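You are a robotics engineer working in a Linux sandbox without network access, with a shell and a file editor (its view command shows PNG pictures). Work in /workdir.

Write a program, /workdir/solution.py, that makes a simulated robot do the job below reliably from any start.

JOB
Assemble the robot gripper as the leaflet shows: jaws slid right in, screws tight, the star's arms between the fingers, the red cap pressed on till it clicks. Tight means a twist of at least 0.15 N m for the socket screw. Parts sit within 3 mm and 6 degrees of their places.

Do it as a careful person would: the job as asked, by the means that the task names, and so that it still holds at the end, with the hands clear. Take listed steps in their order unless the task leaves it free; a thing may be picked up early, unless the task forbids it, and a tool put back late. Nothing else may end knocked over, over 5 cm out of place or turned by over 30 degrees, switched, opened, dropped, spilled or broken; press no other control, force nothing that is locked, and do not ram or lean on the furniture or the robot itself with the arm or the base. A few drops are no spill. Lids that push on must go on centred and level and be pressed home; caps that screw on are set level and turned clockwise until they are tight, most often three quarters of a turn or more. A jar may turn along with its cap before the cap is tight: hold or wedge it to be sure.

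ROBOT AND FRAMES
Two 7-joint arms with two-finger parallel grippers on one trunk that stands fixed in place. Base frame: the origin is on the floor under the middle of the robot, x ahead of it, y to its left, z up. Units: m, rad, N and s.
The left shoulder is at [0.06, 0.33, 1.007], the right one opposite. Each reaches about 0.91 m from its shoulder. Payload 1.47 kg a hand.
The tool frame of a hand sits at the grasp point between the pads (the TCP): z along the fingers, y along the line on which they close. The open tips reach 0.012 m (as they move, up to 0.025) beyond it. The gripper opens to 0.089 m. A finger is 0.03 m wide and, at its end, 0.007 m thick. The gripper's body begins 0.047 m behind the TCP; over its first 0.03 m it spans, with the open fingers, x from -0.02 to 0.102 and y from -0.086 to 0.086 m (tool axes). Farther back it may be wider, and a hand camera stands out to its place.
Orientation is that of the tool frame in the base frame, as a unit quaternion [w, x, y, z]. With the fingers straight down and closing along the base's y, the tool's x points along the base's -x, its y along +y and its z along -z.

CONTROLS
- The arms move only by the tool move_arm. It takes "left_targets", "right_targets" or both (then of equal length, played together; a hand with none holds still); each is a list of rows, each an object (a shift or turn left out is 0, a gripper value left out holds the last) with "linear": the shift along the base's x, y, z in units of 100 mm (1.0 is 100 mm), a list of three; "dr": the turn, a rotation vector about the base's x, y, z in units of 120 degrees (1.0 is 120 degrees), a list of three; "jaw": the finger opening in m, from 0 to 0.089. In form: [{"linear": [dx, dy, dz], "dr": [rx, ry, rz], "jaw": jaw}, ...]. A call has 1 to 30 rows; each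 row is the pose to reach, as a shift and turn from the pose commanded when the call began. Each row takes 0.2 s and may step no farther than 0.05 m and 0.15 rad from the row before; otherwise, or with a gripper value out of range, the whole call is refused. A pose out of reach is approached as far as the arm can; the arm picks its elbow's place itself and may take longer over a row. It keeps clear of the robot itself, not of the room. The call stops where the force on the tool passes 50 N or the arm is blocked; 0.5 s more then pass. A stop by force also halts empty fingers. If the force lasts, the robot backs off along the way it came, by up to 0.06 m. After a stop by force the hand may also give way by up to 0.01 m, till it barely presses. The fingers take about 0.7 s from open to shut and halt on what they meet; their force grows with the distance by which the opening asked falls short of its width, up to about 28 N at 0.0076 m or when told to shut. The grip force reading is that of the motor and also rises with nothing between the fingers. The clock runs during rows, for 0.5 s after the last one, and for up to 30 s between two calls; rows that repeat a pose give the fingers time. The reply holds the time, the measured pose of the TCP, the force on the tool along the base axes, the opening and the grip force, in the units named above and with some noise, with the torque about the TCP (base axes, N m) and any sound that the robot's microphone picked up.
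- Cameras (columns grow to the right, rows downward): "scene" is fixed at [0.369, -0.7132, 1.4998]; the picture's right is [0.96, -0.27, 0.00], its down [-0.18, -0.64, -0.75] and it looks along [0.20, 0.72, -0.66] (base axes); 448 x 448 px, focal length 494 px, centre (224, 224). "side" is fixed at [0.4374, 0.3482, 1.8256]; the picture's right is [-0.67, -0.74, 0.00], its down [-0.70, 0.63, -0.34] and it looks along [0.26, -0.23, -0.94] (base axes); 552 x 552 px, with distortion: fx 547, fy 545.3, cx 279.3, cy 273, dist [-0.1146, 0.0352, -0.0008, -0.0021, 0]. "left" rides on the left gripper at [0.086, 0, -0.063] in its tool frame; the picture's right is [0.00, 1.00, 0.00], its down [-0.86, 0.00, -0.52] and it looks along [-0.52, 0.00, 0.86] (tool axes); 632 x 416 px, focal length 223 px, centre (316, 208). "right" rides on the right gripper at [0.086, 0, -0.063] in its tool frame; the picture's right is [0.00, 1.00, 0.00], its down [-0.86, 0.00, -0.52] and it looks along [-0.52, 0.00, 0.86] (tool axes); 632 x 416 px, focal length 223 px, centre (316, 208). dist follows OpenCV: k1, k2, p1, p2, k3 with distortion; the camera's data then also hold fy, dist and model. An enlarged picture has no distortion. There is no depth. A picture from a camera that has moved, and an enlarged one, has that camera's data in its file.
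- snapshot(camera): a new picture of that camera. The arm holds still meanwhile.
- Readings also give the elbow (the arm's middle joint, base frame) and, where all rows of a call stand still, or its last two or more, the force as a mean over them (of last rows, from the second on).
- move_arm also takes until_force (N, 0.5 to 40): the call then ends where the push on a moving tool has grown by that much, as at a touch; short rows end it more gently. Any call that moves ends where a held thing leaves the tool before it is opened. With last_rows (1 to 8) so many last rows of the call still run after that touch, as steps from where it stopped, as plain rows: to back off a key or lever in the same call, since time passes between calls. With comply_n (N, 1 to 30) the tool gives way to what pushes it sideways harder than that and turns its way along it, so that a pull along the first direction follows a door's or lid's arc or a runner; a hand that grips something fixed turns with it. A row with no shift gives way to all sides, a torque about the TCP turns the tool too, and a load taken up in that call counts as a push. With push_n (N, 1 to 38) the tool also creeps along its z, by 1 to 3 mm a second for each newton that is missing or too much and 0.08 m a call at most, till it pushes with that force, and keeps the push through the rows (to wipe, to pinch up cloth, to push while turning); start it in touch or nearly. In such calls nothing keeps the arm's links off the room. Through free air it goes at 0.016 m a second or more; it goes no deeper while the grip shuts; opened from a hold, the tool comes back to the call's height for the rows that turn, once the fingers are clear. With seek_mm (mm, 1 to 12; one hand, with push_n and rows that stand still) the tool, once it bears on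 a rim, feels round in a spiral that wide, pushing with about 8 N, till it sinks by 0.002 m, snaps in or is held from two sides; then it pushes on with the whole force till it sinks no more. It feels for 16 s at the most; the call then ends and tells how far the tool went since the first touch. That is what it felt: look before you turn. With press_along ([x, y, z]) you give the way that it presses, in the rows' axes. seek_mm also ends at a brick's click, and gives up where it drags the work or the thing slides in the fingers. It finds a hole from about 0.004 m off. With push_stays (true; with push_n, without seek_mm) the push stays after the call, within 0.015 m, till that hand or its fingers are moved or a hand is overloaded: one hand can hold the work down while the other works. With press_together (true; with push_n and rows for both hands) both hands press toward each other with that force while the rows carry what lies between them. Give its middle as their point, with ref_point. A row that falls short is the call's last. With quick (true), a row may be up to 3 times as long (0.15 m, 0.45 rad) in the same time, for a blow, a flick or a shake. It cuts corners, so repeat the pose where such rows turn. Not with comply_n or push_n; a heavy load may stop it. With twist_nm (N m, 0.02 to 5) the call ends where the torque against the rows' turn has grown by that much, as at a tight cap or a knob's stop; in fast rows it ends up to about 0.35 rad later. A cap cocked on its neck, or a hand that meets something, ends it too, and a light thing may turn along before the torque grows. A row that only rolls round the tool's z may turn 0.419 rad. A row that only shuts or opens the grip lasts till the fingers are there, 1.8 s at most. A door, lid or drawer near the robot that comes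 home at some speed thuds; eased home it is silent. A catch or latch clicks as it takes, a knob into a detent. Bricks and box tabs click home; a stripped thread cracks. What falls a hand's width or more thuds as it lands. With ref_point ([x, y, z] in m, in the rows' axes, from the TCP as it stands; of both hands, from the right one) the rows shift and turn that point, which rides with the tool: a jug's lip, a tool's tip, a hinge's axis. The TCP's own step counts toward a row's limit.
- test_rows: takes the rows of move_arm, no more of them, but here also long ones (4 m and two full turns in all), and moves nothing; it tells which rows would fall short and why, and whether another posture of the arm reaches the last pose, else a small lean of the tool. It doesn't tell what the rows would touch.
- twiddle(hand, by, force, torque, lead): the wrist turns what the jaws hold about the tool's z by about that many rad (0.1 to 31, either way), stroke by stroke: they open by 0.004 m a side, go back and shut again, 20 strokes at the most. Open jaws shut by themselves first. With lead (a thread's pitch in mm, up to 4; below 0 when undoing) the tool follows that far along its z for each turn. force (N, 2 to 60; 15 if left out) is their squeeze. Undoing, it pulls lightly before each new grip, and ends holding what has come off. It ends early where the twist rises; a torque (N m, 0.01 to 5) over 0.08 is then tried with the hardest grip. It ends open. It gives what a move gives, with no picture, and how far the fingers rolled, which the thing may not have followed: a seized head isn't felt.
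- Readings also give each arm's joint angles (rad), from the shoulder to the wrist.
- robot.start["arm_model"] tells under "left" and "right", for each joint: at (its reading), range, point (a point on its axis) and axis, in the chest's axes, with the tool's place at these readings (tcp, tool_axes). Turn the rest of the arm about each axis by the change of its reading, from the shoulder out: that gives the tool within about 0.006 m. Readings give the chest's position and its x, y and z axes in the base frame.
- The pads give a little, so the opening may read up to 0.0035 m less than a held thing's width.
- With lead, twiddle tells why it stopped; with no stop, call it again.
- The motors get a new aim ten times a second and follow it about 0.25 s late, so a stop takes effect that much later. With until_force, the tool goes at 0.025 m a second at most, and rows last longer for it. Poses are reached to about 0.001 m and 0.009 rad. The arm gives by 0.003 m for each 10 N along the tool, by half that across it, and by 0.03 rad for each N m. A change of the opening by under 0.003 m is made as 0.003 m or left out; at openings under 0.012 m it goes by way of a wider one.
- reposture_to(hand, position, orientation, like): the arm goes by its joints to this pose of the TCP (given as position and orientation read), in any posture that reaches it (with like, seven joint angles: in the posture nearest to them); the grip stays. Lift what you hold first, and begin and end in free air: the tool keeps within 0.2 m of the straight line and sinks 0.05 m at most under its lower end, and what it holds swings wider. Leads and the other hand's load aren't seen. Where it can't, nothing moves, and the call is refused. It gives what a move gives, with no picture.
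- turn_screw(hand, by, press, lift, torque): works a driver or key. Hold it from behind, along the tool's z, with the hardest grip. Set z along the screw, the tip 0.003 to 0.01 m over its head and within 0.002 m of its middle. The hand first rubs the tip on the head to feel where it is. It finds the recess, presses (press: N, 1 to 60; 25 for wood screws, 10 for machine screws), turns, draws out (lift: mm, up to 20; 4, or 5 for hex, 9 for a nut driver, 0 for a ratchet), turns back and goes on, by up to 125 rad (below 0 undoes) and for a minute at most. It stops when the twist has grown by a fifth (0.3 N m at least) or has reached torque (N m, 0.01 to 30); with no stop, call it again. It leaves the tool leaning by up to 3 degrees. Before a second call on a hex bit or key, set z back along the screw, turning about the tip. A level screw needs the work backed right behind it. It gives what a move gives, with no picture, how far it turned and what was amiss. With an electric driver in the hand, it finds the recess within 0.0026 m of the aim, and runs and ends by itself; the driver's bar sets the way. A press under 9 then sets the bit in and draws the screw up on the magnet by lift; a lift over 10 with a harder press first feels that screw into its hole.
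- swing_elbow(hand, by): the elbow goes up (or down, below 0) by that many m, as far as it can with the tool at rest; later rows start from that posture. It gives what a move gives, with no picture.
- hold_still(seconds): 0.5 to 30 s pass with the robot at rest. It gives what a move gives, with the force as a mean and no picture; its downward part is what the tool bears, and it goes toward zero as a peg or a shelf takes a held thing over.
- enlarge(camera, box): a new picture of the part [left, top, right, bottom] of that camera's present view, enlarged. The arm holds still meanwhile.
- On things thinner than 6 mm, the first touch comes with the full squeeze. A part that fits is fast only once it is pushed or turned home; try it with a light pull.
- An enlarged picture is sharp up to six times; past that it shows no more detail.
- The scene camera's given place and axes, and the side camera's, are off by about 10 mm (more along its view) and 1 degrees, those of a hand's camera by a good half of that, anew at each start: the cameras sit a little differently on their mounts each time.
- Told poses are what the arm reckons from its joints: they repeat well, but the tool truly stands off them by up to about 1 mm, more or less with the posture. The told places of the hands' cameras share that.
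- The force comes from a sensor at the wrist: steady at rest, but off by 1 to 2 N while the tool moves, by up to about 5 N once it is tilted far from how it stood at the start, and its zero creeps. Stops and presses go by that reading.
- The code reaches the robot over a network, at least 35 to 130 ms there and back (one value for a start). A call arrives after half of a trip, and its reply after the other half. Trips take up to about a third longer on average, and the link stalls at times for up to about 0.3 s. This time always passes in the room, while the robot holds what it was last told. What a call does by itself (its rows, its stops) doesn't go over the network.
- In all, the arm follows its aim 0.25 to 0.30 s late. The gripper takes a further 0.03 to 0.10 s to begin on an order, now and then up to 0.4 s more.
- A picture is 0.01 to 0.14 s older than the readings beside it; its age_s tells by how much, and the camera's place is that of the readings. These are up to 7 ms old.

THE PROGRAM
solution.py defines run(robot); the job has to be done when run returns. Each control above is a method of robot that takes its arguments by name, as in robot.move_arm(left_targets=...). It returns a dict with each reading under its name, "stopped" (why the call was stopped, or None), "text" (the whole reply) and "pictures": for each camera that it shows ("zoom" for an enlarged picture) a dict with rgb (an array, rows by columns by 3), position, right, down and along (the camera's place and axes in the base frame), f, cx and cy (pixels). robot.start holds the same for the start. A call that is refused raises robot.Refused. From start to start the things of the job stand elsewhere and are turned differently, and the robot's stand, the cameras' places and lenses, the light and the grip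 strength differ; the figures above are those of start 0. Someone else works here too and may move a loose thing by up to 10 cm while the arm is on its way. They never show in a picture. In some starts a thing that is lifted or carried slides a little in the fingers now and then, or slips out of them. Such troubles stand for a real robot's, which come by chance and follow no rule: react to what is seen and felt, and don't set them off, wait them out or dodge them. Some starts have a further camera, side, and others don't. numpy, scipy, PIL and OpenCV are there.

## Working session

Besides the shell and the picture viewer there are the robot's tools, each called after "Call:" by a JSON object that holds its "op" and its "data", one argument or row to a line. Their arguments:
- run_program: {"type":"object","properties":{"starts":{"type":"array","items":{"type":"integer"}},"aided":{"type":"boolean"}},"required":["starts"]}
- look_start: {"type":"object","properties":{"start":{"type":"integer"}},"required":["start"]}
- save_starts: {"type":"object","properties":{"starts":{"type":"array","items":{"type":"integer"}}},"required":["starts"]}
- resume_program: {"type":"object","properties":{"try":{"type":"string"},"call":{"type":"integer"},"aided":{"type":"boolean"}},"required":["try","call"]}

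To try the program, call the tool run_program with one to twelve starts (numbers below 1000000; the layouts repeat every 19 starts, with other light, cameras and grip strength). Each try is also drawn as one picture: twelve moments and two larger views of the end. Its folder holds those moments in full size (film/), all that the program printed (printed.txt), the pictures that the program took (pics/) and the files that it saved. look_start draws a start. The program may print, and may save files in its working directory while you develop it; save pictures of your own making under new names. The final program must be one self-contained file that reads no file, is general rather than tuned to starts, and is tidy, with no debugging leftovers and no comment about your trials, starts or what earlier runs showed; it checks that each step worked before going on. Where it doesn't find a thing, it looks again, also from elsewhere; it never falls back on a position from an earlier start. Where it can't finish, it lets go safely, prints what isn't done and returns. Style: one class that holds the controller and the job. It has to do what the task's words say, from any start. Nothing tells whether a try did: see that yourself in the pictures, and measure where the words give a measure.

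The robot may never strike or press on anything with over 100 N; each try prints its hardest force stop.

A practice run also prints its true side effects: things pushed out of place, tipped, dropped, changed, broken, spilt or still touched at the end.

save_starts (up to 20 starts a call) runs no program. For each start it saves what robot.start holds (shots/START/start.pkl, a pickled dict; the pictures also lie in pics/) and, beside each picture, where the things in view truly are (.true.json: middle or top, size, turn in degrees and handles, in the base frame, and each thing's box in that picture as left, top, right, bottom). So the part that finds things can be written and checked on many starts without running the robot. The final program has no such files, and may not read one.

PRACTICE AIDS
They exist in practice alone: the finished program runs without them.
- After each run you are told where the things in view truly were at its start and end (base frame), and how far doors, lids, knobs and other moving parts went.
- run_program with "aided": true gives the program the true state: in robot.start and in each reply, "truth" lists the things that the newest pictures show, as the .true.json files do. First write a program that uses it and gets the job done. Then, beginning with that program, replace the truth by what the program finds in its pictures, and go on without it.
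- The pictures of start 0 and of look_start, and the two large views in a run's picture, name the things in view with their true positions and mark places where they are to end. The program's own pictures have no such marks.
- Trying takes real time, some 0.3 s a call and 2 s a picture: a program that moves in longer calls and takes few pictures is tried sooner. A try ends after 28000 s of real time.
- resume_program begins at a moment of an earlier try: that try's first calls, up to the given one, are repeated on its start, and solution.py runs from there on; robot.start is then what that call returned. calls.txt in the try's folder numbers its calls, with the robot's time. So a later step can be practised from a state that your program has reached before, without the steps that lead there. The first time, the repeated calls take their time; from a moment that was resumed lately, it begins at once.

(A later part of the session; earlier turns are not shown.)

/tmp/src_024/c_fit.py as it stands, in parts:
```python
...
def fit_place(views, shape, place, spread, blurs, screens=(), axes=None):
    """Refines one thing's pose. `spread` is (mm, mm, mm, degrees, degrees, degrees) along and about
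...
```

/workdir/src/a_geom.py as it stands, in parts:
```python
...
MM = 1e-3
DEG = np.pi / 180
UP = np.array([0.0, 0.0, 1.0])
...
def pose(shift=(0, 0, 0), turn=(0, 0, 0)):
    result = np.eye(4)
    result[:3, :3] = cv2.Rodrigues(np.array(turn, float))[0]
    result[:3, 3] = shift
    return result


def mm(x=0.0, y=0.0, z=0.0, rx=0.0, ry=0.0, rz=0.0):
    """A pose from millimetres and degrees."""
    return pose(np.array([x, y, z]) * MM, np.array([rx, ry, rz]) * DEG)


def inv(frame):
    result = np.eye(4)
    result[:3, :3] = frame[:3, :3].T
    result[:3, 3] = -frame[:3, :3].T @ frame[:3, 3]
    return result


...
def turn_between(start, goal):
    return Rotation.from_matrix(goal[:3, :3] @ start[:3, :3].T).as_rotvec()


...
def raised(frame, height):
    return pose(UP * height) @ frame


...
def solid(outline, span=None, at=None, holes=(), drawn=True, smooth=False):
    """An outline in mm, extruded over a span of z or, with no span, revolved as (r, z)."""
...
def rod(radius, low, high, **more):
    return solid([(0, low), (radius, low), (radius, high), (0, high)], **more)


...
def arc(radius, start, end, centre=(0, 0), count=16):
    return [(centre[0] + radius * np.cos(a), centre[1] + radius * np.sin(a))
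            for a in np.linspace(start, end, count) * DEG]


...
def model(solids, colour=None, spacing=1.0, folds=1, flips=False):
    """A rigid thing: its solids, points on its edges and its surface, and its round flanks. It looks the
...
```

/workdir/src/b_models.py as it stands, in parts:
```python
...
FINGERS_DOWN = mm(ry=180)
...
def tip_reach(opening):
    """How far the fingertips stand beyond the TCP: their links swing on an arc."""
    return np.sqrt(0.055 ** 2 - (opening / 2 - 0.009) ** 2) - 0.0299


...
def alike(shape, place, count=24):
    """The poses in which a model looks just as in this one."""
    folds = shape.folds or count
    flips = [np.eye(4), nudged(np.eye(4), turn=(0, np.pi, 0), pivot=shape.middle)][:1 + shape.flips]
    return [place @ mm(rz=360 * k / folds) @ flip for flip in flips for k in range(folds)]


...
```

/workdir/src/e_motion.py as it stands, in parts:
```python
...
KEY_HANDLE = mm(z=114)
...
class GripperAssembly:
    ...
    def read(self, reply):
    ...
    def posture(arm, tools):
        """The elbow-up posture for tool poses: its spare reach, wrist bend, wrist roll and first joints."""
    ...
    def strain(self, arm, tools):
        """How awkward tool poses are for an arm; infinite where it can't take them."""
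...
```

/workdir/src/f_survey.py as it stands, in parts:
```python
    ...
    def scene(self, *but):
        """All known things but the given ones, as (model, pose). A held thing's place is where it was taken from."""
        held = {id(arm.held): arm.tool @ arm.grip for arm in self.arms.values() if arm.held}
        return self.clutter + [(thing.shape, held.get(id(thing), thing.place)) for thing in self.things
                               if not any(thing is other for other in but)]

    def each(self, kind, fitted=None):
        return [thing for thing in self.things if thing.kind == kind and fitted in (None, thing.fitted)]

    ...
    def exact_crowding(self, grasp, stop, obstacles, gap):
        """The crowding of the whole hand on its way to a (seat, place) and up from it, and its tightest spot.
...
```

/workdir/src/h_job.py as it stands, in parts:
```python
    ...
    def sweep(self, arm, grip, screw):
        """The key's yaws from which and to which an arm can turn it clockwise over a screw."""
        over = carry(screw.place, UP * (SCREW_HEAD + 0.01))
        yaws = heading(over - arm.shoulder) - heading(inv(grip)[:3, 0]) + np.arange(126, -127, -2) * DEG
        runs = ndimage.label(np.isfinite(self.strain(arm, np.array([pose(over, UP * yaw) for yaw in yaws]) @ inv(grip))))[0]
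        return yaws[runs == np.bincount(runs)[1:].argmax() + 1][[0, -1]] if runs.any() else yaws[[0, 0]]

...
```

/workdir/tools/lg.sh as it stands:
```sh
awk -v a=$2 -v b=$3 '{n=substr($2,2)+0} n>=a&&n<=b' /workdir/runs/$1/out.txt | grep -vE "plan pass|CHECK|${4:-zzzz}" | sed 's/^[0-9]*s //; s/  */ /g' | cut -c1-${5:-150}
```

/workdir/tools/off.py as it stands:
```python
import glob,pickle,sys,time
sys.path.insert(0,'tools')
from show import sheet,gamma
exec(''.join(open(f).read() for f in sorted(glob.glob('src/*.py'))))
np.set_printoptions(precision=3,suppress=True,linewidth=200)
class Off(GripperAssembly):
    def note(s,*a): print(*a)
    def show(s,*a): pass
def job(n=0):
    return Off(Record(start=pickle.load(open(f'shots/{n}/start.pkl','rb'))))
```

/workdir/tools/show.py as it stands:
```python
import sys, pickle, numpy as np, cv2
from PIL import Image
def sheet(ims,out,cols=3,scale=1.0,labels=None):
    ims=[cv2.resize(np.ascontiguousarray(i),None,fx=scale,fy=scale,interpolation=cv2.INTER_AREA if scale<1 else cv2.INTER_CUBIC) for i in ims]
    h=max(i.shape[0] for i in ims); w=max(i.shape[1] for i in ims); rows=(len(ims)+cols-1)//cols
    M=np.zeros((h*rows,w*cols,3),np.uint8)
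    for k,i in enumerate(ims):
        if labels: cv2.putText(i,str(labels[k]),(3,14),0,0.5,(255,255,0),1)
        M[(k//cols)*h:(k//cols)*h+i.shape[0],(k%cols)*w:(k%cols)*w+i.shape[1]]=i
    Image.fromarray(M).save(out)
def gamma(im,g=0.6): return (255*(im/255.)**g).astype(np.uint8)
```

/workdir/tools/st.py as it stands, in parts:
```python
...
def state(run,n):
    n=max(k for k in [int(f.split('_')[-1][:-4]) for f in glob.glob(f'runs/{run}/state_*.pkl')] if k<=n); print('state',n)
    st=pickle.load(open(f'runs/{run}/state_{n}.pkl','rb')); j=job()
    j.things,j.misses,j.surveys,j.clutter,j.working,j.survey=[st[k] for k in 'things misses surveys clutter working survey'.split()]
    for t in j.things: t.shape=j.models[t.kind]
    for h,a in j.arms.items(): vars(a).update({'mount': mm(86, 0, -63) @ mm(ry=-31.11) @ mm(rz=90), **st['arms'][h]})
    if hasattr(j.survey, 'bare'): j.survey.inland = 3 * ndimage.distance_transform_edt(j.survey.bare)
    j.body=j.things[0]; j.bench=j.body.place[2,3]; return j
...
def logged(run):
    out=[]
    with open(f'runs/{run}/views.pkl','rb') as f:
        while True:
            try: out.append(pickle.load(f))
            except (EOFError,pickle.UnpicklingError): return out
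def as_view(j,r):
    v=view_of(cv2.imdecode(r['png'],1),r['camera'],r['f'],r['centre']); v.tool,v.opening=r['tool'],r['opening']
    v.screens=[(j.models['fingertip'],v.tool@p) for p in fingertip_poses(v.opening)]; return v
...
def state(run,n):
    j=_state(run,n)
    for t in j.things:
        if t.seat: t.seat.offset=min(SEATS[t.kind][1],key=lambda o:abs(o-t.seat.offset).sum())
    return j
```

```bash
cd /workdir && cat src/a_geom.py
```

```text
"""Assembles the three-jaw robot gripper that the leaflet shows.

Every thing on the bench has a solid model. The models' edges are fitted to the
hand cameras' pictures to calibrate the cameras, to find the parts, to measure how
a part sits in the fingers and to check it in its place. The same models keep the
hands clear when grasps are planned.
"""
import contextlib
import functools
import itertools
from types import SimpleNamespace as Record

import cv2
import numpy as np
from scipy import ndimage
from scipy.spatial import ConvexHull
from scipy.spatial.transform import Rotation

MM = 1e-3
DEG = np.pi / 180
UP = np.array([0.0, 0.0, 1.0])
HANDS = ("left", "right")


# ---------------------------------------------------------------- poses (4 x 4)

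def pose(shift=(0, 0, 0), turn=(0, 0, 0)):
    result = np.eye(4)
    result[:3, :3] = cv2.Rodrigues(np.array(turn, float))[0]
    result[:3, 3] = shift
    return result


def mm(x=0.0, y=0.0, z=0.0, rx=0.0, ry=0.0, rz=0.0):
    """A pose from millimetres and degrees."""
    return pose(np.array([x, y, z]) * MM, np.array([rx, ry, rz]) * DEG)


def inv(frame):
    result = np.eye(4)
    result[:3, :3] = frame[:3, :3].T
    result[:3, 3] = -frame[:3, :3].T @ frame[:3, 3]
    return result


def rigid(frame):
    """The pose with its rounding errors taken out."""
    return pose(frame[:3, 3], Rotation.from_matrix(frame[:3, :3]).as_rotvec())


def carry(frame, points):
    return points @ frame[:3, :3].T + frame[:3, 3]


def turn_between(start, goal):
    return Rotation.from_matrix(goal[:3, :3] @ start[:3, :3].T).as_rotvec()


def nudged(frame, shift=(0, 0, 0), turn=(0, 0, 0), pivot=None):
    """The pose shifted, and turned about a pivot (its own origin if none), in base axes."""
    pivot = frame[:3, 3] if pivot is None else pivot
    return pose(pivot + shift, turn) @ pose(-pivot) @ frame


def between(start, goal, share):
    return nudged(start, share * (goal - start)[:3, 3], share * turn_between(start, goal))


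def separation(first, second):
    """How far apart two poses are, with their turn counted at a lever of 0.1 m."""
    return norm((first - second)[:3, 3]) + 0.1 * norm(turn_between(first, second))


def raised(frame, height):
    return pose(UP * height) @ frame


def norm(vectors):
    return np.linalg.norm(vectors, axis=-1)


def heading(vector):
    return np.arctan2(vector[1], vector[0])


def wrap(angle, period=2 * np.pi):
    return (angle + period / 2) % period - period / 2


def swing(start, goal):
    """The shortest turn that takes one unit vector to another."""
    axis = np.cross(start, goal)
    if norm(axis) < 1e-9:
        return np.zeros(3) if start @ goal > 0 else np.pi * np.roll(start, 1)
    return axis / norm(axis) * np.arctan2(norm(axis), start @ goal)


# ---------------------------------------------------------------- solid models

@functools.lru_cache(maxsize=64)
def outline_field(corners, mirrored):
    """The signed distance from an outline (with its mirror image, if asked) as (table, corner, cell size)."""
    outline = np.reshape(corners, (-1, 2))
    low, high = outline.min(0) - 5 * MM, outline.max(0) + 5 * MM
    cell = max(0.08 * MM, np.ptp(outline, axis=0).max() / 600)
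    inside = np.zeros(((high - low) / cell).astype(int)[::-1], np.uint8)
    for side in (1, -1)[:1 + mirrored]:
        cv2.fillPoly(inside, [np.round((outline * (side, 1) - low) / cell).astype(np.int32)], 1)
    field = cv2.distanceTransform(1 - inside, cv2.DIST_L2, 5) - cv2.distanceTransform(inside, cv2.DIST_L2, 5)
    return field.astype(np.float16), low, cell


def solid(outline, span=None, at=None, holes=(), drawn=True, smooth=False):
    """An outline in mm, extruded over a span of z or, with no span, revolved as (r, z)."""
    outline = np.array(outline, float) * MM
    if span is None:
        hull = np.array([(x, y, z) for radius, z in outline for x, y in arc(radius, 0, 360, count=25)])
    else:
        hull = np.array([(x, y, z * MM) for x, y in outline for z in span])
    field, corner, cell = outline_field(tuple(outline.ravel()), span is None)
    at = np.eye(4) if at is None else at
    low, high = carry(at, hull).min(0), carry(at, hull).max(0)
    return Record(outline=outline, round=span is None, hull=hull, bounds=np.array([hull.min(0), hull.max(0)]),
                  at=at, back=inv(at), middle=(low + high) / 2, half=(high - low) / 2, holes=holes,
                  field=field, corner=corner, cell=cell, drawn=drawn, smooth=smooth)


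def box(x, y, z, **more):
    return solid([(x[0], y[0]), (x[1], y[0]), (x[1], y[1]), (x[0], y[1])], z, **more)


def rod(radius, low, high, **more):
    return solid([(0, low), (radius, low), (radius, high), (0, high)], **more)


def soft_box(half, radius, at):
    """The solids of a box with rounded edges."""
    solids = []
    for axis in range(3):
        x, y, z = np.roll(half, -axis) - radius
        frame = at @ pose(turn=np.ones(3) * axis * 120 * DEG / np.sqrt(3))
        solids.append(box((-x, x), (-y, y), (-z - radius, z + radius), at=frame, drawn=False))
        solids += [rod(radius, -z, z, at=frame @ mm(u, v), smooth=True) for u in (-x, x) for v in (-y, y)]
    return solids


def bore(radius, low, top, chamfer, **more):
    wide = radius + chamfer
    return solid([(0, low), (radius, low), (radius, top - chamfer), (wide, top), (wide, top + 3), (0, top + 3)],
                 **more)


def arc(radius, start, end, centre=(0, 0), count=16):
    return [(centre[0] + radius * np.cos(a), centre[1] + radius * np.sin(a))
            for a in np.linspace(start, end, count) * DEG]


def solid_distance(piece, points):
    """Signed distance from points in the model's frame to one solid."""
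    local = carry(piece.back, points)
    across = np.hypot(local[..., 0], local[..., 1]) if piece.round else local[..., 0]
    u = (across - piece.corner[0]) / piece.cell
    v = (local[..., 2 if piece.round else 1] - piece.corner[1]) / piece.cell
    column, row = np.clip(u, 0, piece.field.shape[1] - 1), np.clip(v, 0, piece.field.shape[0] - 1)
    result = piece.field[(row + 0.5).astype(int), (column + 0.5).astype(int)]
    result = (result + np.hypot(u - column, v - row)) * piece.cell
    if not piece.round:
        beyond = np.maximum(piece.bounds[0, 2] - local[..., 2], local[..., 2] - piece.bounds[1, 2])
        result = np.where((result > 0) & (beyond > 0), np.hypot(result, beyond), np.maximum(result, beyond))
    for hole in piece.holes:
        result = np.maximum(result, -solid_distance(hole, points))
    return result


def distance(solids, points):
    return np.min([solid_distance(piece, points) for piece in solids], axis=0)


def grid(*ranges):
    return np.stack(np.meshgrid(*ranges, indexing="ij"), -1).reshape(-1, len(ranges))


def along_line(start, end, spacing):
    count = max(1, int(round(norm(end - start) / spacing)))
    return start + np.outer((np.arange(count) + 0.5) / count, end - start)


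def solid_edges(piece, spacing):
    """The edges of one solid, each as (points, tangents) in the solid's own frame."""
    if piece.round:
        for radius, z in piece.outline[piece.outline[:, 0] > 0]:
            a = np.linspace(0, 2 * np.pi, max(16, int(2 * np.pi * radius / spacing)), endpoint=False)
            yield np.c_[radius * np.cos(a), radius * np.sin(a), z + 0 * a], np.c_[-np.sin(a), np.cos(a), 0 * a]
        return
    low, high = piece.bounds[:, 2]
    for a, b in zip(piece.outline, np.roll(piece.outline, -1, 0)):
        for start, end in np.array([[(*a, low), (*b, low)], [(*a, high), (*b, high)], [(*a, low), (*a, high)]]):
            points = along_line(start, end, spacing)
            yield points, np.tile((end - start) / norm(end - start), (len(points), 1))


def is_crease(solids, points, tangents):
    """Tells real edges from seams and buried edges by the share of matter around them."""
    first = np.cross(tangents, (0.31, 0.53, 0.79))
    first /= norm(first)[:, None]
    a = np.linspace(0, 2 * np.pi, 48, endpoint=False)[:, None, None]
    ring = points + 0.8 * MM * (first * np.cos(a) + np.cross(tangents, first) * np.sin(a))
    share = (distance(solids, ring) < 0).mean(0)
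    return ((share > 0.1) & (share < 0.46)) | ((share > 0.66) & (share < 0.92))


def skin_of(solids, spacing):
    """Points all over the surface."""
    clouds = []
    for piece in solids:
        rim = np.concatenate([piece.outline] + [along_line(a, b, spacing) for a, b in
                                                zip(piece.outline, np.roll(piece.outline, -1, 0))
                                                if norm(b - a) > spacing])
        if piece.round:
            cloud = [(x, y, z) for radius, z in rim for x, y in arc(radius, 0, 360, count=int(7 * radius / spacing) + 1)]
        else:
            x, y, z = (np.linspace(a, b, int((b - a) / spacing) + 2) for a, b in piece.bounds.T)
            cloud = np.r_[[(*point, height) for point in rim for height in z], grid(x, y, z[[0, -1]])]
        clouds.append(carry(piece.at, np.array(cloud)))
    points = np.concatenate(clouds)
    return points[abs(distance(solids, points)) < 0.7 * MM]


def model(solids, colour=None, spacing=1.0, folds=1, flips=False):
    """A rigid thing: its solids, points on its edges and its surface, and its round flanks. It looks the
    same `folds` times in a turn about z (0 if it is round) and, if it `flips`, also upside down."""
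    spacing *= MM
    points, tangents, flanks = [], [], []
    for piece in [each for piece in solids if piece.drawn for each in (piece, *piece.holes)]:
        for edge, tangent in () if piece.smooth else solid_edges(piece, spacing):
            points.append(carry(piece.at, edge))
            tangents.append(tangent @ piece.at[:3, :3].T)
        if piece.round:
            flanks += [(piece, along_line(a, b, spacing), (b[0] - a[0]) / (b[1] - a[1]))
                       for a, b in zip(piece.outline, np.roll(piece.outline, -1, 0))
                       if abs(b[1] - a[1]) > 1.6 * MM and a[0] + b[0] > 0]
    points, tangents = np.concatenate(points), np.concatenate(tangents)
    real = is_crease(solids, points, tangents)
    skin = skin_of(solids, 2.2 * spacing)
    hull = np.concatenate([carry(piece.at, piece.hull) for piece in solids])
    low, high = hull.min(0), hull.max(0)
    middle = (low + high) / 2 * (1 if folds == 1 else UP)
    shape = Record(solids=solids, colour=colour, points=points[real], tangents=tangents[real], flanks=flanks,
                   skin=skin, hull=hull, middle=middle, radius=norm(hull - middle).max(), low=low, high=high,
                   folds=folds, flips=flips, sketches={})
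    shape.rests = rests_of(shape) if colour else []
    return shape


def rests_of(shape):
    """The ways in which a model can rest on a plane, upright first, each with marks on its upper side."""
    inner = grid(*(np.linspace(a, b, 21) for a, b in zip(shape.low, shape.high)))
    centre = inner[distance(shape.solids, inner) < 0].mean(0)

    def stays(down, angle):
        tipped = carry(pose(turn=swing(UP, down)), np.c_[arc(np.sin(angle), 0, 360), np.full(16, np.cos(angle))])
        heights = ((shape.hull - centre) @ np.r_[[down], tipped].T).max(0)
        return heights[0] < heights.min() + 0.06 * MM

    downs = [-UP]
    for down in ConvexHull(shape.hull).equations[:, :3]:
        bearing = wrap(heading(down) + 0.1, 2 * np.pi / shape.folds) - 0.1 if shape.folds else np.pi
        down = np.array([norm(down[:2]) * np.cos(bearing), norm(down[:2]) * np.sin(bearing), down[2]])
        if all(down @ other < 0.99 for other in downs) and not (shape.flips and down[2] > 0.1) and stays(down, 0.1):
            downs.append(down)
    rests = []
    for down in downs:
        place = pose(turn=swing(down, -UP)) @ pose(-shape.middle)
        place = raised(place, -carry(place, shape.hull)[:, 2].min())
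        marks = shape.skin[(distance(shape.solids, shape.skin + down * MM) < -0.6 * MM)
                           & ~hidden_by(shape, shape.skin, shape.middle - down, -0.25 * MM)]
        folds = shape.folds if abs(down[2]) > 0.99 else 1 + shape.flips
        width = norm(carry(place, shape.hull)[:, :2]).max()
        rests.append(Record(place=place, marks=marks[np.linspace(0, len(marks) - 1, 12).astype(int)],
                            steady=stays(down, 0.38), period=2 * np.pi / max(folds, 1),
                            yaws=int(max(width / (0.9 * MM), 24) / folds) if folds else 1))
    return rests


def clearance(things, points, limit=0.02):
    """The distance from each point to the nearest of the (model, pose) things, up to a limit."""
    result = np.full(len(points), limit)
    columns = np.ascontiguousarray(points.T)
    for shape, place in things:
        middle, reach = carry(place, shape.middle), shape.radius + limit
        near = np.flatnonzero(abs(columns[1] - middle[1]) < reach)
        near = near[abs(columns[0, near] - middle[0]) < reach]
        local = carry(inv(place), points[near])
        for piece in shape.solids if len(near) else ():
            close = np.arange(len(near))
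            for axis in (2, 1, 0):
                close = close[abs(local[close, axis] - piece.middle[axis]) < piece.half[axis] + limit]
            if len(close):
                result[near[close]] = np.minimum(result[near[close]], solid_distance(piece, local[close]))
    return result


def edges_from(shape, eye):
    """Points and tangents of the creases and of the round flanks' outlines, for an eye in the model's frame."""
    points, tangents = [], []
    for piece, rings, slope in shape.flanks:
        local = carry(piece.back, eye)
        cosine = (rings[0, 0] + slope * (local[2] - rings[0, 1])) / max(np.hypot(*local[:2]), 1e-6)
        for side in (1, -1) if abs(cosine) < 1 else ():
            a = heading(local) + side * np.arccos(cosine)
            points.append(carry(piece.at, np.c_[rings[:, 0] * np.cos(a), rings[:, 0] * np.sin(a), rings[:, 1]]))
            tangent = np.array([slope * np.cos(a), slope * np.sin(a), 1]) / np.hypot(slope, 1)
            tangents.append(np.tile(piece.at[:3, :3] @ tangent, (len(rings), 1)))
    if not points:
        return shape.points, shape.tangents
    points, tangents = np.concatenate(points), np.concatenate(tangents)
    real = abs(distance(shape.solids, points)) < 0.4 * MM
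    return np.r_[shape.points, points[real]], np.r_[shape.tangents, tangents[real]]


def hidden_by(shape, points, eye, margin):
    """Which points lie behind the model, grown by a margin; all in the model's frame."""
    hidden = np.zeros(len(points), bool)
    for piece in shape.solids:
        start = carry(piece.back, points)
        ray = carry(piece.back, eye) - start + 1e-12
        ends = (piece.bounds[:, None] + np.array([-margin, margin])[:, None, None] - start) / ray
        enter, leave = np.maximum(ends.min(0).max(1), 0), np.minimum(ends.max(0).min(1), 1)
        rays = np.flatnonzero((leave > enter) & ~hidden)
        if len(rays):
            steps = int(((leave - enter) * norm(ray))[rays].max() / (1.5 * MM)) + 4
            share = enter[rays, None] + np.outer((leave - enter)[rays], np.linspace(0, 1, min(steps, 60)) ** 1.5)
            samples = points[rays, None] + share[..., None] * (eye - points[rays])[:, None]
            hidden[rays] = (solid_distance(piece, samples) < margin).any(1)
    return hidden
```

```bash
cd /workdir && cat > /tmp/t1.py <<'EOF'
exec(open('tools/st.py').read())
import sys
run='030_start4'
L=logged(run); j=job()
tips=[(i,r) for i,r in enumerate(L) if r['kind']==['tip']]
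long=model([solid(arc(3.4, 30, 330, count=6), (0, 40)), rod(3.5, 39, 60, drawn=False)], spacing=0.5)
prev=None
for (i,r),(ip,p) in zip(tips[1:],tips):
    if r['n'] not in (545,571,581,739,942,991,1168,1158): continue
    v=as_view(j,r); key=r['tool']@inv(p['tool'])@p['place']
    print(r['n'])
    seen=set()
    for a in range(-15,16):
        s=key@KEY_HANDLE@mm(rx=a)@inv(KEY_HANDLE)
        k,m=fit_place([v],j.models['tip'],s,(0,0,0,.7,.7,0),(1,.5,.25,.12),axes=s@KEY_HANDLE)
        ang=round(float(turn_between(key,k)@key[:3,0]/DEG),1)
        m2=fit_place([v],long,k,(0,0,0,.01,0,0),(.12,),axes=k@KEY_HANDLE)[1]
        print(f'({ang} {m:.2f} {m2:.2f})',end=' ')
    print()
EOF
python3 /tmp/t1.py
```

```text
545
(-14.7 0.14 0.06) (-14.0 0.11 0.04) (-12.9 0.13 0.05) (-12.0 0.14 0.05) (-11.1 0.22 0.09) (-10.2 0.13 0.11) (-9.0 0.13 0.14) (-8.3 0.14 0.16) (-6.6 0.24 0.26) (-6.4 0.25 0.22) (-5.1 0.68 0.42) (-4.8 0.65 0.41) (-2.8 0.18 0.13) (-1.3 0.69 0.70) (-1.3 0.68 0.71) (-0.2 0.43 0.53) (0.8 0.24 0.35) (2.1 0.25 0.35) (2.9 0.27 0.35) (3.7 0.20 0.33) (5.0 0.23 0.33) (6.2 0.21 0.32) (7.0 0.20 0.27) (8.1 0.19 0.19) (9.5 0.20 0.11) (9.6 0.23 0.13) (10.9 0.02 0.02) (12.0 0.02 0.01) (13.0 0.02 0.02) (13.9 0.01 0.01) (14.8 0.02 0.02) 
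571
(-14.8 0.01 0.01) (-13.3 0.14 0.07) (-13.3 0.14 0.07) (-12.3 0.10 0.08) (-11.4 0.04 0.08) (-9.9 0.06 0.13) (-9.4 0.06 0.14) (-6.9 0.32 0.23) (-6.9 0.33 0.23) (-6.7 0.27 0.27) (-5.5 0.67 0.29) (-3.9 0.64 0.76) (-3.9 0.63 0.75) (-2.5 0.47 0.60) (-0.7 0.29 0.43) (-0.6 0.29 0.42) (0.9 0.26 0.39) (2.0 0.23 0.35) (3.0 0.24 0.35) (4.2 0.22 0.34) (5.1 0.22 0.35) (5.9 0.09 0.08) (6.9 0.21 0.32) (7.9 0.21 0.28) (9.7 0.19 0.11) (9.7 0.21 0.11) (10.1 0.15 0.08) (11.9 0.02 0.03) (13.0 0.04 0.03) (14.0 0.01 0.02) (15.1 0.03 0.02) 
581
(-15.4 0.17 0.19) (-13.4 0.36 0.26) (-13.4 0.36 0.26) (-12.0 0.27 0.15) (-12.0 0.27 0.15) (-9.1 0.18 0.12) (-8.9 0.24 0.25) (-8.2 0.37 0.27) (-7.0 0.67 0.27) (-6.8 0.63 0.25) (-5.0 0.10 0.05) (-3.7 0.18 0.20) (-2.6 0.27 0.24) (-2.0 0.20 0.18) (-0.4 0.19 0.08) (-0.2 0.14 0.07) (1.7 0.83 0.83) (1.7 0.83 0.83) (1.7 0.83 0.83) (3.7 0.36 0.55) (5.2 0.26 0.42) (6.1 0.25 0.40) (7.0 0.23 0.36) (7.8 0.23 0.35) (9.0 0.23 0.35) (10.1 0.23 0.34) (10.9 0.22 0.34) (11.8 0.23 0.34) (13.0 0.19 0.31) (13.9 0.20 0.27) (15.6 0.26 0.23) 
739
(-14.8 0.07 0.05) (-13.6 0.06 0.07) (-13.5 0.07 0.07) (-11.6 0.09 0.10) (-11.6 0.09 0.09) (-9.5 0.15 0.11) (-9.3 0.23 0.19) (-7.7 0.22 0.16) (-7.3 0.32 0.28) (-6.1 0.68 0.30) (-5.8 0.67 0.28) (-3.9 0.11 0.08) (-1.9 0.80 0.81) (-1.9 0.80 0.81) (-1.9 0.80 0.81) (0.0 0.39 0.50) (0.7 0.32 0.51) (2.3 0.28 0.43) (2.9 0.26 0.41) (4.1 0.24 0.37) (5.0 0.23 0.34) (5.9 0.24 0.36) (7.0 0.22 0.34) (7.9 0.22 0.33) (9.5 0.22 0.34) (10.0 0.21 0.32) (11.0 0.20 0.23) (12.6 0.20 0.11) (12.6 0.22 0.12) (12.9 0.15 0.08) (14.9 0.02 0.02) 
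942
(-15.2 0.20 0.11) (-14.0 0.09 0.12) (-13.0 0.24 0.14) (-11.5 0.32 0.19) (-10.9 0.36 0.22) (-10.9 0.36 0.22) (-9.4 0.13 0.12) (-7.1 0.24 0.18) (-7.0 0.27 0.21) (-5.7 0.65 0.30) (-5.5 0.67 0.28) (-3.7 0.14 0.16) (-2.7 0.22 0.18) (-1.4 0.24 0.52) (-0.0 0.65 0.64) (-0.0 0.65 0.64) (-0.0 0.65 0.64) (1.9 0.30 0.47) (3.2 0.25 0.39) (3.8 0.22 0.35) (5.0 0.22 0.33) (5.9 0.21 0.33) (7.0 0.20 0.32) (8.0 0.21 0.32) (8.9 0.20 0.31) (9.9 0.09 0.12) (11.6 0.23 0.12) (11.6 0.24 0.13) (12.0 0.18 0.10) (13.7 0.03 0.03) (15.1 0.03 0.02) 
991
(-14.9 0.19 0.20) (-14.8 0.20 0.17) (-13.1 0.24 0.16) (-12.0 0.29 0.15) (-11.0 0.31 0.18) (-10.5 0.36 0.21) (-9.1 0.09 0.10) (-7.1 0.22 0.19) (-6.9 0.25 0.15) (-6.8 0.29 0.21) (-5.3 0.67 0.29) (-3.5 0.17 0.11) (-3.5 0.14 0.11) (-1.3 0.21 0.51) (0.1 0.63 0.59) (0.1 0.62 0.59) (0.1 0.62 0.59) (1.8 0.28 0.43) (3.1 0.23 0.37) (3.9 0.22 0.34) (4.8 0.24 0.32) (5.7 0.23 0.32) (6.7 0.20 0.33) (7.9 0.21 0.32) (8.9 0.22 0.34) (9.8 0.19 0.31) (11.1 0.08 0.08) (12.0 0.22 0.12) (12.2 0.22 0.13) (14.1 0.02 0.02) (14.8 0.03 0.02) 
1158
(-14.8 0.22 0.08) (-14.7 0.22 0.09) (-12.8 0.22 0.15) (-11.9 0.29 0.16) (-10.5 0.36 0.21) (-10.4 0.36 0.21) (-10.4 0.35 0.21) (-7.3 0.20 0.25) (-7.1 0.22 0.18) (-6.7 0.24 0.24) (-5.5 0.66 0.32) (-3.5 0.15 0.09) (-2.4 0.02 0.10) (-2.0 0.06 0.37) (0.1 0.77 0.76) (0.1 0.76 0.77) (0.1 0.76 0.77) (1.7 0.28 0.41) (2.9 0.23 0.38) (3.9 0.22 0.32) (5.1 0.20 0.32) (5.9 0.20 0.32) (6.9 0.20 0.31) (7.9 0.18 0.31) (8.9 0.19 0.29) (10.0 0.19 0.18) (11.1 0.21 0.13) (11.4 0.17 0.10) (13.0 0.02 0.01) (13.9 0.02 0.02) (15.1 0.00 0.00) 
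1168
(-15.0 0.22 0.12) (-14.7 0.20 0.09) (-13.1 0.21 0.14) (-11.2 0.27 0.18) (-10.7 0.37 0.20) (-10.6 0.36 0.20) (-9.0 0.02 0.10) (-7.3 0.25 0.16) (-7.0 0.26 0.19) (-5.7 0.67 0.30) (-5.7 0.68 0.30) (-3.6 0.10 0.06) (-2.5 0.07 0.12) (-1.3 0.17 0.35) (0.1 0.67 0.70) (0.1 0.67 0.70) (0.1 0.66 0.70) (1.8 0.25 0.41) (2.9 0.25 0.38) (4.1 0.22 0.32) (5.0 0.19 0.31) (5.9 0.19 0.31) (7.1 0.20 0.31) (8.2 0.18 0.30) (8.9 0.09 0.16) (9.7 0.10 0.12) (11.1 0.22 0.12) (11.4 0.19 0.10) (12.9 0.03 0.02) (14.1 0.01 0.01) (14.9 0.01 0.01) 
```

```bash
cd /workdir && cat > /tmp/t2.py <<'EOF'
exec(open('tools/st.py').read())
for run,n in (('030_start4',1240),('030_start7',700)):
    j=state(run,n); print(run,j.body.place[:3,3],[s.place[:3,3] for s in j.each('screw')])
    for arm in j.arms.values():
        for pitch in range(0,61,4):
            tool = mm(z=108, rz=90) @ FINGERS_DOWN @ mm(ry=pitch) @ pose(UP * (0.019 - tip_reach(0.076)))
            print(arm.name,pitch,[round(np.ptp(j.sweep(arm,inv(tool),s))/DEG) for s in j.each('screw')],end=' | ')
        print()
EOF
python3 /tmp/t2.py; cat tools/off.py
```

```text
state 1232
030_start4 [0.709 0.051 0.739] [array([0.693, 0.022, 0.83 ]), array([0.692, 0.081, 0.83 ]), array([0.743, 0.051, 0.832])]
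left 0 [0, 252, 0] | left 4 [0, 192, 0] | left 8 [104, 184, 0] | left 12 [128, 180, 0] | left 16 [140, 180, 76] | left 20 [148, 180, 100] | left 24 [152, 180, 112] | left 28 [156, 176, 124] | left 32 [156, 176, 128] | left 36 [160, 84, 132] | left 40 [66, 70, 60] | left 44 [60, 66, 54] | left 48 [58, 64, 50] | left 52 [56, 64, 50] | left 56 [58, 64, 50] | left 60 [60, 66, 50] | 
right 0 [0, 0, 0] | right 4 [0, 0, 0] | right 8 [0, 0, 0] | right 12 [76, 0, 0] | right 16 [104, 24, 0] | right 20 [120, 72, 0] | right 24 [128, 92, 40] | right 28 [136, 108, 68] | right 32 [140, 116, 84] | right 36 [144, 120, 96] | right 40 [62, 124, 104] | right 44 [56, 48, 44] | right 48 [52, 46, 38] | right 52 [54, 46, 38] | right 56 [54, 46, 38] | right 60 [54, 46, 38] | 
state 367
030_start7 [ 0.709 -0.051  0.74 ] [array([ 0.743, -0.052,  0.835]), array([ 0.692, -0.023,  0.835]), array([ 0.693, -0.081,  0.835])]
left 0 [0, 0, 0] | left 4 [0, 0, 0] | left 8 [0, 0, 0] | left 12 [0, 72, 0] | left 16 [0, 104, 0] | left 20 [0, 120, 68] | left 24 [36, 128, 92] | left 28 [68, 136, 104] | left 32 [84, 140, 112] | left 36 [96, 144, 120] | left 40 [104, 62, 124] | left 44 [44, 56, 50] | left 48 [40, 52, 46] | left 52 [38, 54, 44] | left 56 [38, 54, 46] | left 60 [38, 54, 46] | 
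right 0 [0, 0, 0] | right 4 [0, 0, 172] | right 8 [0, 100, 176] | right 12 [0, 128, 176] | right 16 [76, 140, 176] | right 20 [100, 148, 176] | right 24 [112, 152, 176] | right 28 [120, 156, 176] | right 32 [128, 156, 176] | right 36 [132, 160, 176] | right 40 [62, 66, 72] | right 44 [54, 60, 68] | right 48 [50, 58, 66] | right 52 [50, 58, 62] | right 56 [50, 60, 62] | right 60 [50, 60, 64] | 
import glob,pickle,sys,time
sys.path.insert(0,'tools')
from show import sheet,gamma
exec(''.join(open(f).read() for f in sorted(glob.glob('src/*.py'))))
np.set_printoptions(precision=3,suppress=True,linewidth=200)
class Off(GripperAssembly):
    def note(s,*a): print(*a)
    def show(s,*a): pass
def job(n=0):
    return Off(Record(start=pickle.load(open(f'shots/{n}/start.pkl','rb'))))
```

```bash
cd /workdir && sh tools/lg.sh 030_start4 1172 1300 "bearings|way |engage|   out|socket|twist|locate (finger|screw)" 140 | head -30; cat > /tmp/t2.py <<'EOF'
exec(open('tools/st.py').read())
for run,n in (('030_start4',1240),('030_start4',1060)):
    j=state(run,n); key=j.each('key')[0]; print(key.place, key.fitted, j.each('holder')[0].place)
    self=j
    for arm, start, pitch in itertools.product(self.arms.values(), alike(key.shape, key.place), range(20, 41, 4)):
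            tool = mm(z=108, rz=90) @ FINGERS_DOWN @ mm(ry=pitch) @ pose(UP * (0.019 - tip_reach(0.076)))
            grasp = Record(tool=tool, width=0.076, depth=0.038)
            sw=[np.ptp(self.sweep(arm, inv(tool), screw))/DEG for screw in self.each("screw") if not screw.tight]
            p=self.posture(arm,np.array([start, raised(start, 0.065)]) @ tool)
            print(arm.name,pitch,np.round(sw),self.exact_crowding(grasp, (None, start), self.scene(key), 6 * MM)[0].round(2),self.strain(arm, np.array([start, raised(start, 0.065)]) @ tool),p.spare,p.bend,p.roll)
EOF
python3 /tmp/t2.py
```

```text
#1172 SETBACK the key can't be turned as it is held 
#1175 tip [0.2 11.3 0.7 6.0 -0.1 0.0] 0.75
#1176 locate holder [-0.46 -0.66 0.39 0.00 0.00 -0.01] 0.74 
#1178 insert False [0.20 -0.31 -0.21 0.22 0.07 0.04] [-0.6 0.0 1.7] 
#1212 found key 0.80 0.80 [0.816 -0.224 0.744] 1.00
#1212 found star 0.95 0.95 [0.725 -0.314 0.740] 1.00
#1212 found cap 1.01 1.01 [0.719 -0.202 0.740] 1.00
#1212 FIT key [0.816 -0.224 0.744] 1.00
#1217 inspect key [-0.84 0.28 -0.11] 0.61 0.0436
#1217 sunk -5.08 0.0051
#1217 plan right 1.39 0.0155 0.24 22.00 False
#1220 before [0.13 0.61 0.44 -0.03 0.00 0.08] 0.60
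#1222 closed 0.0761 0.0760 [0.00 -0.50 -0.50] [0.56 0.01 -0.29 0.20 -0.11 0.29]
#1226 tip [-0.44 -0.29 0.65 -0.03 0.22 -0.10] 0.68
#1227 locate holder [0.24 0.39 -0.57 0.00 0.00 0.07] 0.71 
#1229 insert False [0.1 -0.7 1.0 0.1 0.2 0.0] [-0.8 0.4 3.4] 
#1232 locate key [0.3 0.3 -0.3 -1.4 -0.5 0.1] 0.64 
#1263 found star 0.97 0.97 [0.725 -0.314 0.740] 1.00
#1263 found cap 1.02 1.02 [0.719 -0.202 0.740] 1.00
#1295 found star 0.96 0.96 [0.725 -0.314 0.740] 1.00
#1295 found cap 1.00 1.00 [0.719 -0.202 0.739] 1.00
state 1232
[[-0.004 -1.    -0.025  0.814]
 [ 1.    -0.003 -0.008 -0.224]
 [ 0.008 -0.025  1.     0.743]
 [ 0.     0.     0.     1.   ]] True [[ 1.    -0.002  0.     0.815]
 [ 0.002  1.     0.    -0.225]
 [ 0.     0.     1.     0.74 ]
 [ 0.     0.     0.     1.   ]]
left 20 [100.] 0.09 [inf inf] [-0.146 -0.152] [1.138 1.216] [0.771 0.75 ]
left 24 [112.] 0.09 [inf inf] [-0.134 -0.14 ] [1.081 1.159] [0.807 0.781]
left 28 [124.] 0.09 [inf inf] [-0.124 -0.129] [1.025 1.102] [0.849 0.817]
left 32 [128.] 0.09 [inf inf] [-0.114 -0.118] [0.971 1.047] [0.897 0.858]
left 36 [132.] 0.09 [inf inf] [-0.105 -0.108] [0.919 0.994] [0.952 0.905]
left 40 [60.] 0.09 [inf inf] [-0.097 -0.099] [0.871 0.943] [1.013 0.958]
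left 20 [100.] 0.09 [inf inf] [-0.282 -0.291] [1.724 1.792] [-2.545 -2.534]
left 24 [112.] 0.09 [inf inf] [-0.296 -0.305] [1.78  1.847] [-2.548 -2.535]
left 28 [124.] 0.09 [inf inf] [-0.311 -0.319] [1.836 1.901] [-2.55  -2.534]
left 32 [128.] 0.09 [inf inf] [-0.325 -0.332] [1.891 1.954] [-2.549 -2.531]
left 36 [132.] 0.09 [inf inf] [-0.338 -0.346] [1.945 2.007] [-2.547 -2.526]
left 40 [60.] 0.09 [inf inf] [-0.352 -0.358] [1.998 2.058] [-2.542 -2.519]
right 20 [0.] 0.09 [0.134 0.054] [0.048 0.039] [0.699 0.838] [-0.191 -0.18 ]
right 24 [40.] 0.09 [0.391 0.134] [0.062 0.055] [0.565 0.698] [-0.22  -0.202]
right 28 [68.] 0.09 [1.122 0.388] [0.075 0.069] [0.437 0.566] [-0.264 -0.233]
right 32 [84.] 0.09 [  inf 1.094] [0.086 0.082] [0.316 0.44 ] [-0.335 -0.28 ]
right 36 [96.] 0.09 [inf inf] [0.095 0.094] [0.205 0.32 ] [-0.49  -0.356]
right 40 [104.] 0.09 [inf inf] [0.082 0.102] [0.176 0.212] [-1.132 -0.519]
right 20 [0.] 0.09 [inf inf] [-0.122 -0.133] [1.798 1.881] [3.02  3.017]
right 24 [40.] 0.09 [inf inf] [-0.139 -0.15 ] [1.864 1.944] [3.021 3.017]
right 28 [68.] 0.09 [inf inf] [-0.156 -0.167] [1.927 2.007] [3.021 3.016]
right 32 [84.] 0.09 [inf inf] [-0.173 -0.183] [1.99  2.068] [3.021 3.015]
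right 36 [96.] 0.09 [inf inf] [-0.19  -0.199] [2.052 2.128] [3.02  3.014]
right 40 [104.] 0.09 [inf inf] [-0.206 -0.214] [2.112 2.187] [3.019 3.012]
state 1058
[[-0.002 -1.    -0.     0.815]
 [ 1.    -0.002  0.003 -0.224]
 [-0.003 -0.     1.     0.743]
 [ 0.     0.     0.     1.   ]] True [[ 1.    -0.001  0.     0.815]
 [ 0.001  1.     0.    -0.224]
 [ 0.     0.     1.     0.74 ]
 [ 0.     0.     0.     1.   ]]
left 20 [100.] 0.09 [inf inf] [-0.149 -0.156] [1.149 1.227] [0.753 0.734]
left 24 [112.] 0.09 [inf inf] [-0.138 -0.144] [1.09  1.169] [0.788 0.765]
left 28 [120.] 0.09 [inf inf] [-0.127 -0.132] [1.033 1.111] [0.829 0.799]
left 32 [128.] 0.09 [inf inf] [-0.117 -0.121] [0.978 1.055] [0.875 0.839]
left 36 [132.] 0.09 [inf inf] [-0.108 -0.111] [0.925 1.001] [0.928 0.884]
left 40 [62.] 0.09 [inf inf] [-0.099 -0.102] [0.875 0.949] [0.988 0.936]
left 20 [100.] 0.09 [inf inf] [-0.287 -0.296] [1.739 1.806] [-2.555 -2.542]
left 24 [112.] 0.09 [inf inf] [-0.302 -0.31 ] [1.795 1.861] [-2.558 -2.543]
left 28 [120.] 0.09 [inf inf] [-0.316 -0.324] [1.851 1.915] [-2.559 -2.541]
left 32 [128.] 0.09 [inf inf] [-0.33  -0.337] [1.906 1.968] [-2.558 -2.538]
left 36 [132.] 0.09 [inf inf] [-0.343 -0.35 ] [1.96  2.021] [-2.555 -2.533]
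left 40 [62.] inf [inf inf] [-0.357 -0.363] [2.013 2.073] [-2.549 -2.525]
right 20 [0.] 0.09 [0.088 0.054] [0.039 0.031] [0.764 0.905] [-0.195 -0.183]
right 24 [36.] 0.09 [0.241 0.086] [0.053 0.046] [0.624 0.759] [-0.223 -0.205]
right 28 [68.] 0.09 [0.7   0.243] [0.067 0.061] [0.494 0.623] [-0.263 -0.235]
right 32 [84.] 0.09 [1.947 0.693] [0.079 0.074] [0.37  0.495] [-0.326 -0.277]
right 36 [96.] 0.09 [  inf 1.897] [0.089 0.086] [0.256 0.374] [-0.439 -0.343]
right 40 [104.] 0.09 [inf inf] [0.09  0.096] [0.171 0.261] [-0.779 -0.462]
right 20 [0.] 0.09 [inf inf] [-0.131 -0.142] [1.821 1.903] [3.014 3.011]
right 24 [36.] 0.09 [inf inf] [-0.148 -0.159] [1.886 1.966] [3.014 3.011]
right 28 [68.] 0.09 [inf inf] [-0.165 -0.176] [1.949 2.027] [3.014 3.01 ]
right 32 [84.] 0.09 [inf inf] [-0.182 -0.192] [2.011 2.088] [3.014 3.009]
right 36 [96.] 0.09 [inf inf] [-0.199 -0.208] [2.073 2.148] [3.013 3.007]
right 40 [104.] inf [inf inf] [-0.214 -0.223] [2.133 2.207] [3.011 3.004]
```

```bash
cd /workdir && sh tools/lg.sh 030_start7 1100 1420 "bearings|way |engage|   out|socket|twist|locate (finger|screw|holder)|found (star|cap)|sunk" 130 | awk '/INJECT/{p=1} p' | head -70
```

```text
#1133 INJECT key 0.62 [0.771 -0.240 0.821]
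#1134 SETBACK injected drop of the key 
#1166 found key 0.79 0.79 [0.780 -0.219 0.745] 0.0620
#1166 FIT key [0.780 -0.219 0.745] 0.0620
#1171 inspect key [-0.1 -0.1 4.3] 0.64 3.37
#1171 plan right 6.40 0.0100 0.37 90.00 True
#1174 before [0.02 -0.14 0.03 -0.00 0.00 -0.02] 0.66
#1176 closed 0.0759 0.0760 [-0.6 -0.1 1.5] [-0.12 -0.01 0.10 -0.05 -0.04 0.11]
#1180 grip [-0.1 -0.2 1.0 0.4 -0.5 -0.1] 0.79 0.79 0.0759
#1184 FIT key [0.583 0.170 0.743] 0.0660
#1188 inspect key [0.3 -0.0 1.3] 0.51 0.32
#1188 plan right 5.83 0.0080 0.97 45.00 False
#1191 before [0.07 -0.55 0.02 0.23 -0.00 -0.26] 0.79
#1193 closed 0.0059 0.0059 [0.2 -0.1 2.1] [-0.15 0.26 -0.61 0.14 -0.17 -0.11]
#1197 grip [0.74 -0.51 -0.49 0.32 0.75 -0.18] 0.54 0.54 0.0059
#1200 insert True [0.2 -0.7 44.8 -0.1 0.1 0.0] [-0.1 -0.6 1.5] 
#1202 grip [0.55 0.02 -0.37 0.01 0.55 0.05] 0.58 0.58 0.0059
#1205 insert True [-0.1 -0.1 44.7 0.2 -0.1 -0.3] [-0.1 0.0 1.3] 
#1207 grip [0.73 -0.30 -0.51 0.16 0.74 -0.02] 0.57 0.57 0.0059
#1210 insert True [0.0 -0.8 44.5 -0.2 -0.0 0.0] [0.0 0.2 1.5] 
#1212 grip [0.42 0.29 -0.32 -0.08 0.45 0.04] 0.58 0.58 0.0059
#1215 insert True [1.0 -0.4 44.4 -0.1 -0.0 -0.2] [0.100 -0.400 1.100] 
#1217 grip [0.55 -0.05 -0.42 0.06 0.58 0.06] 0.59 0.59 0.0059
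#1220 insert True [-0.7 -0.6 44.7 0.1 0.2 0.3] [0.400 -0.200 1.100] 
#1222 grip [0.50 0.02 -0.40 0.02 0.54 0.00] 0.60 0.60 0.0059
#1225 insert True [-0.3 -0.1 44.1 -0.4 -0.2 0.0] [0.2 -0.2 1.5] 
#1227 grip [0.39 0.22 -0.33 -0.04 0.43 0.08] 0.60 0.60 0.0059
#1230 insert True [0.2 -1.5 44.1 -0.2 0.1 -0.0] [0.2 -0.3 1.2] 
#1232 grip [0.42 0.09 -0.35 -0.01 0.45 0.06] 0.60 0.60 0.0059
#1235 insert True [-0.6 -0.6 43.8 -0.2 0.1 -0.3] [0.4 -0.1 1.3] 
#1236 SETBACK the key does not go in 
#1238 astray [178.5 103.3 86.0 37.3 -74.6 -98.7] [1.5 1.3 0.4] [1.0 1.1 -1.2 1.7 1.6 0.6 3.1]
#1240 grip [0.52 0.40 -0.41 -0.09 0.59 0.01] 0.75 0.75 0.0059
#1277 found key 0.79 0.79 [0.544 -0.514 0.744] 0.0620
#1277 FIT key [0.544 -0.514 0.744] 0.0620
#1282 inspect key [-0.9 1.2 2.9] 0.49 0.38
#1282 plan right 4.71 0.0130 0.24 60.00 False
#1285 before [0.30 -0.06 0.35 0.22 0.00 0.44] 0.46
#1287 closed 0.0759 0.0760 [-1.2 -0.1 1.4] [-0.63 -0.08 -0.53 0.04 0.09 0.12]
#1290 grip [1.2 0.1 20.6 -0.0 6.0 -0.0] 0.14 0.75 0.0759
#1293 insert True [-0.2 0.5 35.3 -0.0 -0.2 0.1] [-0.3 0.0 1.4] 
#1295 grip [1.1 -0.4 1.2 0.3 0.7 -0.0] 0.71 0.71 0.0759
#1298 insert True [-0.3 0.3 35.5 0.1 0.1 0.2] [0.100 -0.200 1.100] 
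#1300 grip [-0.43 0.09 -0.64 -0.26 -0.30 0.11] 0.69 0.69 0.0759
#1303 insert True [0.2 0.0 35.2 -0.2 0.1 0.1] [0.1 -0.1 1.3] 
#1305 grip [0.88 0.51 0.75 -0.17 0.41 -0.10] 0.68 0.68 0.0759
#1308 insert True [0.9 0.2 35.6 0.3 0.0 -0.4] [0.2 0.1 1.3] 
#1310 grip [-1.1 -0.0 -1.5 0.0 -0.8 -0.0] 0.69 0.69 0.0759
#1313 insert True [-1.5 0.1 35.5 -0.1 0.0 0.1] [0.0 0.0 1.3] 
#1315 grip [0.68 0.36 0.85 -0.18 0.50 -0.05] 0.68 0.68 0.0759
#1318 insert True [-0.5 0.8 35.1 0.1 -0.2 -0.1] [0.3 -0.1 1.7] 
#1320 grip [-0.7 0.1 -1.0 -0.1 -0.5 -0.0] 0.70 0.70 0.0759
#1323 insert True [0.0 0.0 35.4 -0.3 -0.2 -0.0] [-0.3 -0.3 1.4] 
#1325 grip [0.14 0.52 0.19 -0.18 0.14 -0.11] 0.71 0.71 0.0759
#1328 insert True [-0.7 -0.5 35.3 -0.1 0.2 -0.0] [-0.2 0.0 1.3] 
#1329 SETBACK the key does not go in 
#1331 grip [0.12 0.52 -0.40 -0.14 -0.25 -0.12] 0.67 0.67 0.0759
#1334 insert True [0.2 0.4 35.8 0.1 0.1 -0.2] [0.000 0.100 1.100] 
#1336 grip [0.59 0.99 0.56 -0.48 0.31 -0.13] 0.68 0.68 0.0759
#1339 insert True [0.1 -0.5 35.6 -0.1 -0.2 0.1] [0.4 0.2 1.6] 
#1341 grip [-1.2 -0.3 -1.6 0.3 -0.9 -0.1] 0.71 0.71 0.0759
#1344 insert True [0.3 -0.6 35.7 -0.1 -0.2 -0.1] [0.2 0.3 1.6] 
#1346 grip [0.02 0.04 -0.20 -0.19 -0.03 0.10] 0.73 0.73 0.0759
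#1349 insert True [0.3 0.6 36.2 0.1 0.4 0.4] [0.000 0.400 1.200] 
#1351 grip [0.94 0.30 0.51 -0.12 0.29 -0.05] 0.73 0.73 0.0759
#1354 insert True [-0.9 -0.1 36.3 0.3 0.2 0.3] [-0.300 0.000 1.200] 
#1356 grip [-0.35 0.29 -0.49 -0.14 -0.21 -0.02] 0.75 0.75 0.0759
#1359 insert True [0.4 -0.1 36.4 0.1 -0.0 -0.3] [0.0 0.0 1.3] 
#1361 grip [0.10 0.32 -0.15 -0.03 -0.03 -0.11] 0.76 0.76 0.0759
#1364 insert True [0.8 -0.3 36.7 -0.4 -0.0 -0.3] [-0.200 0.400 1.100] 
```

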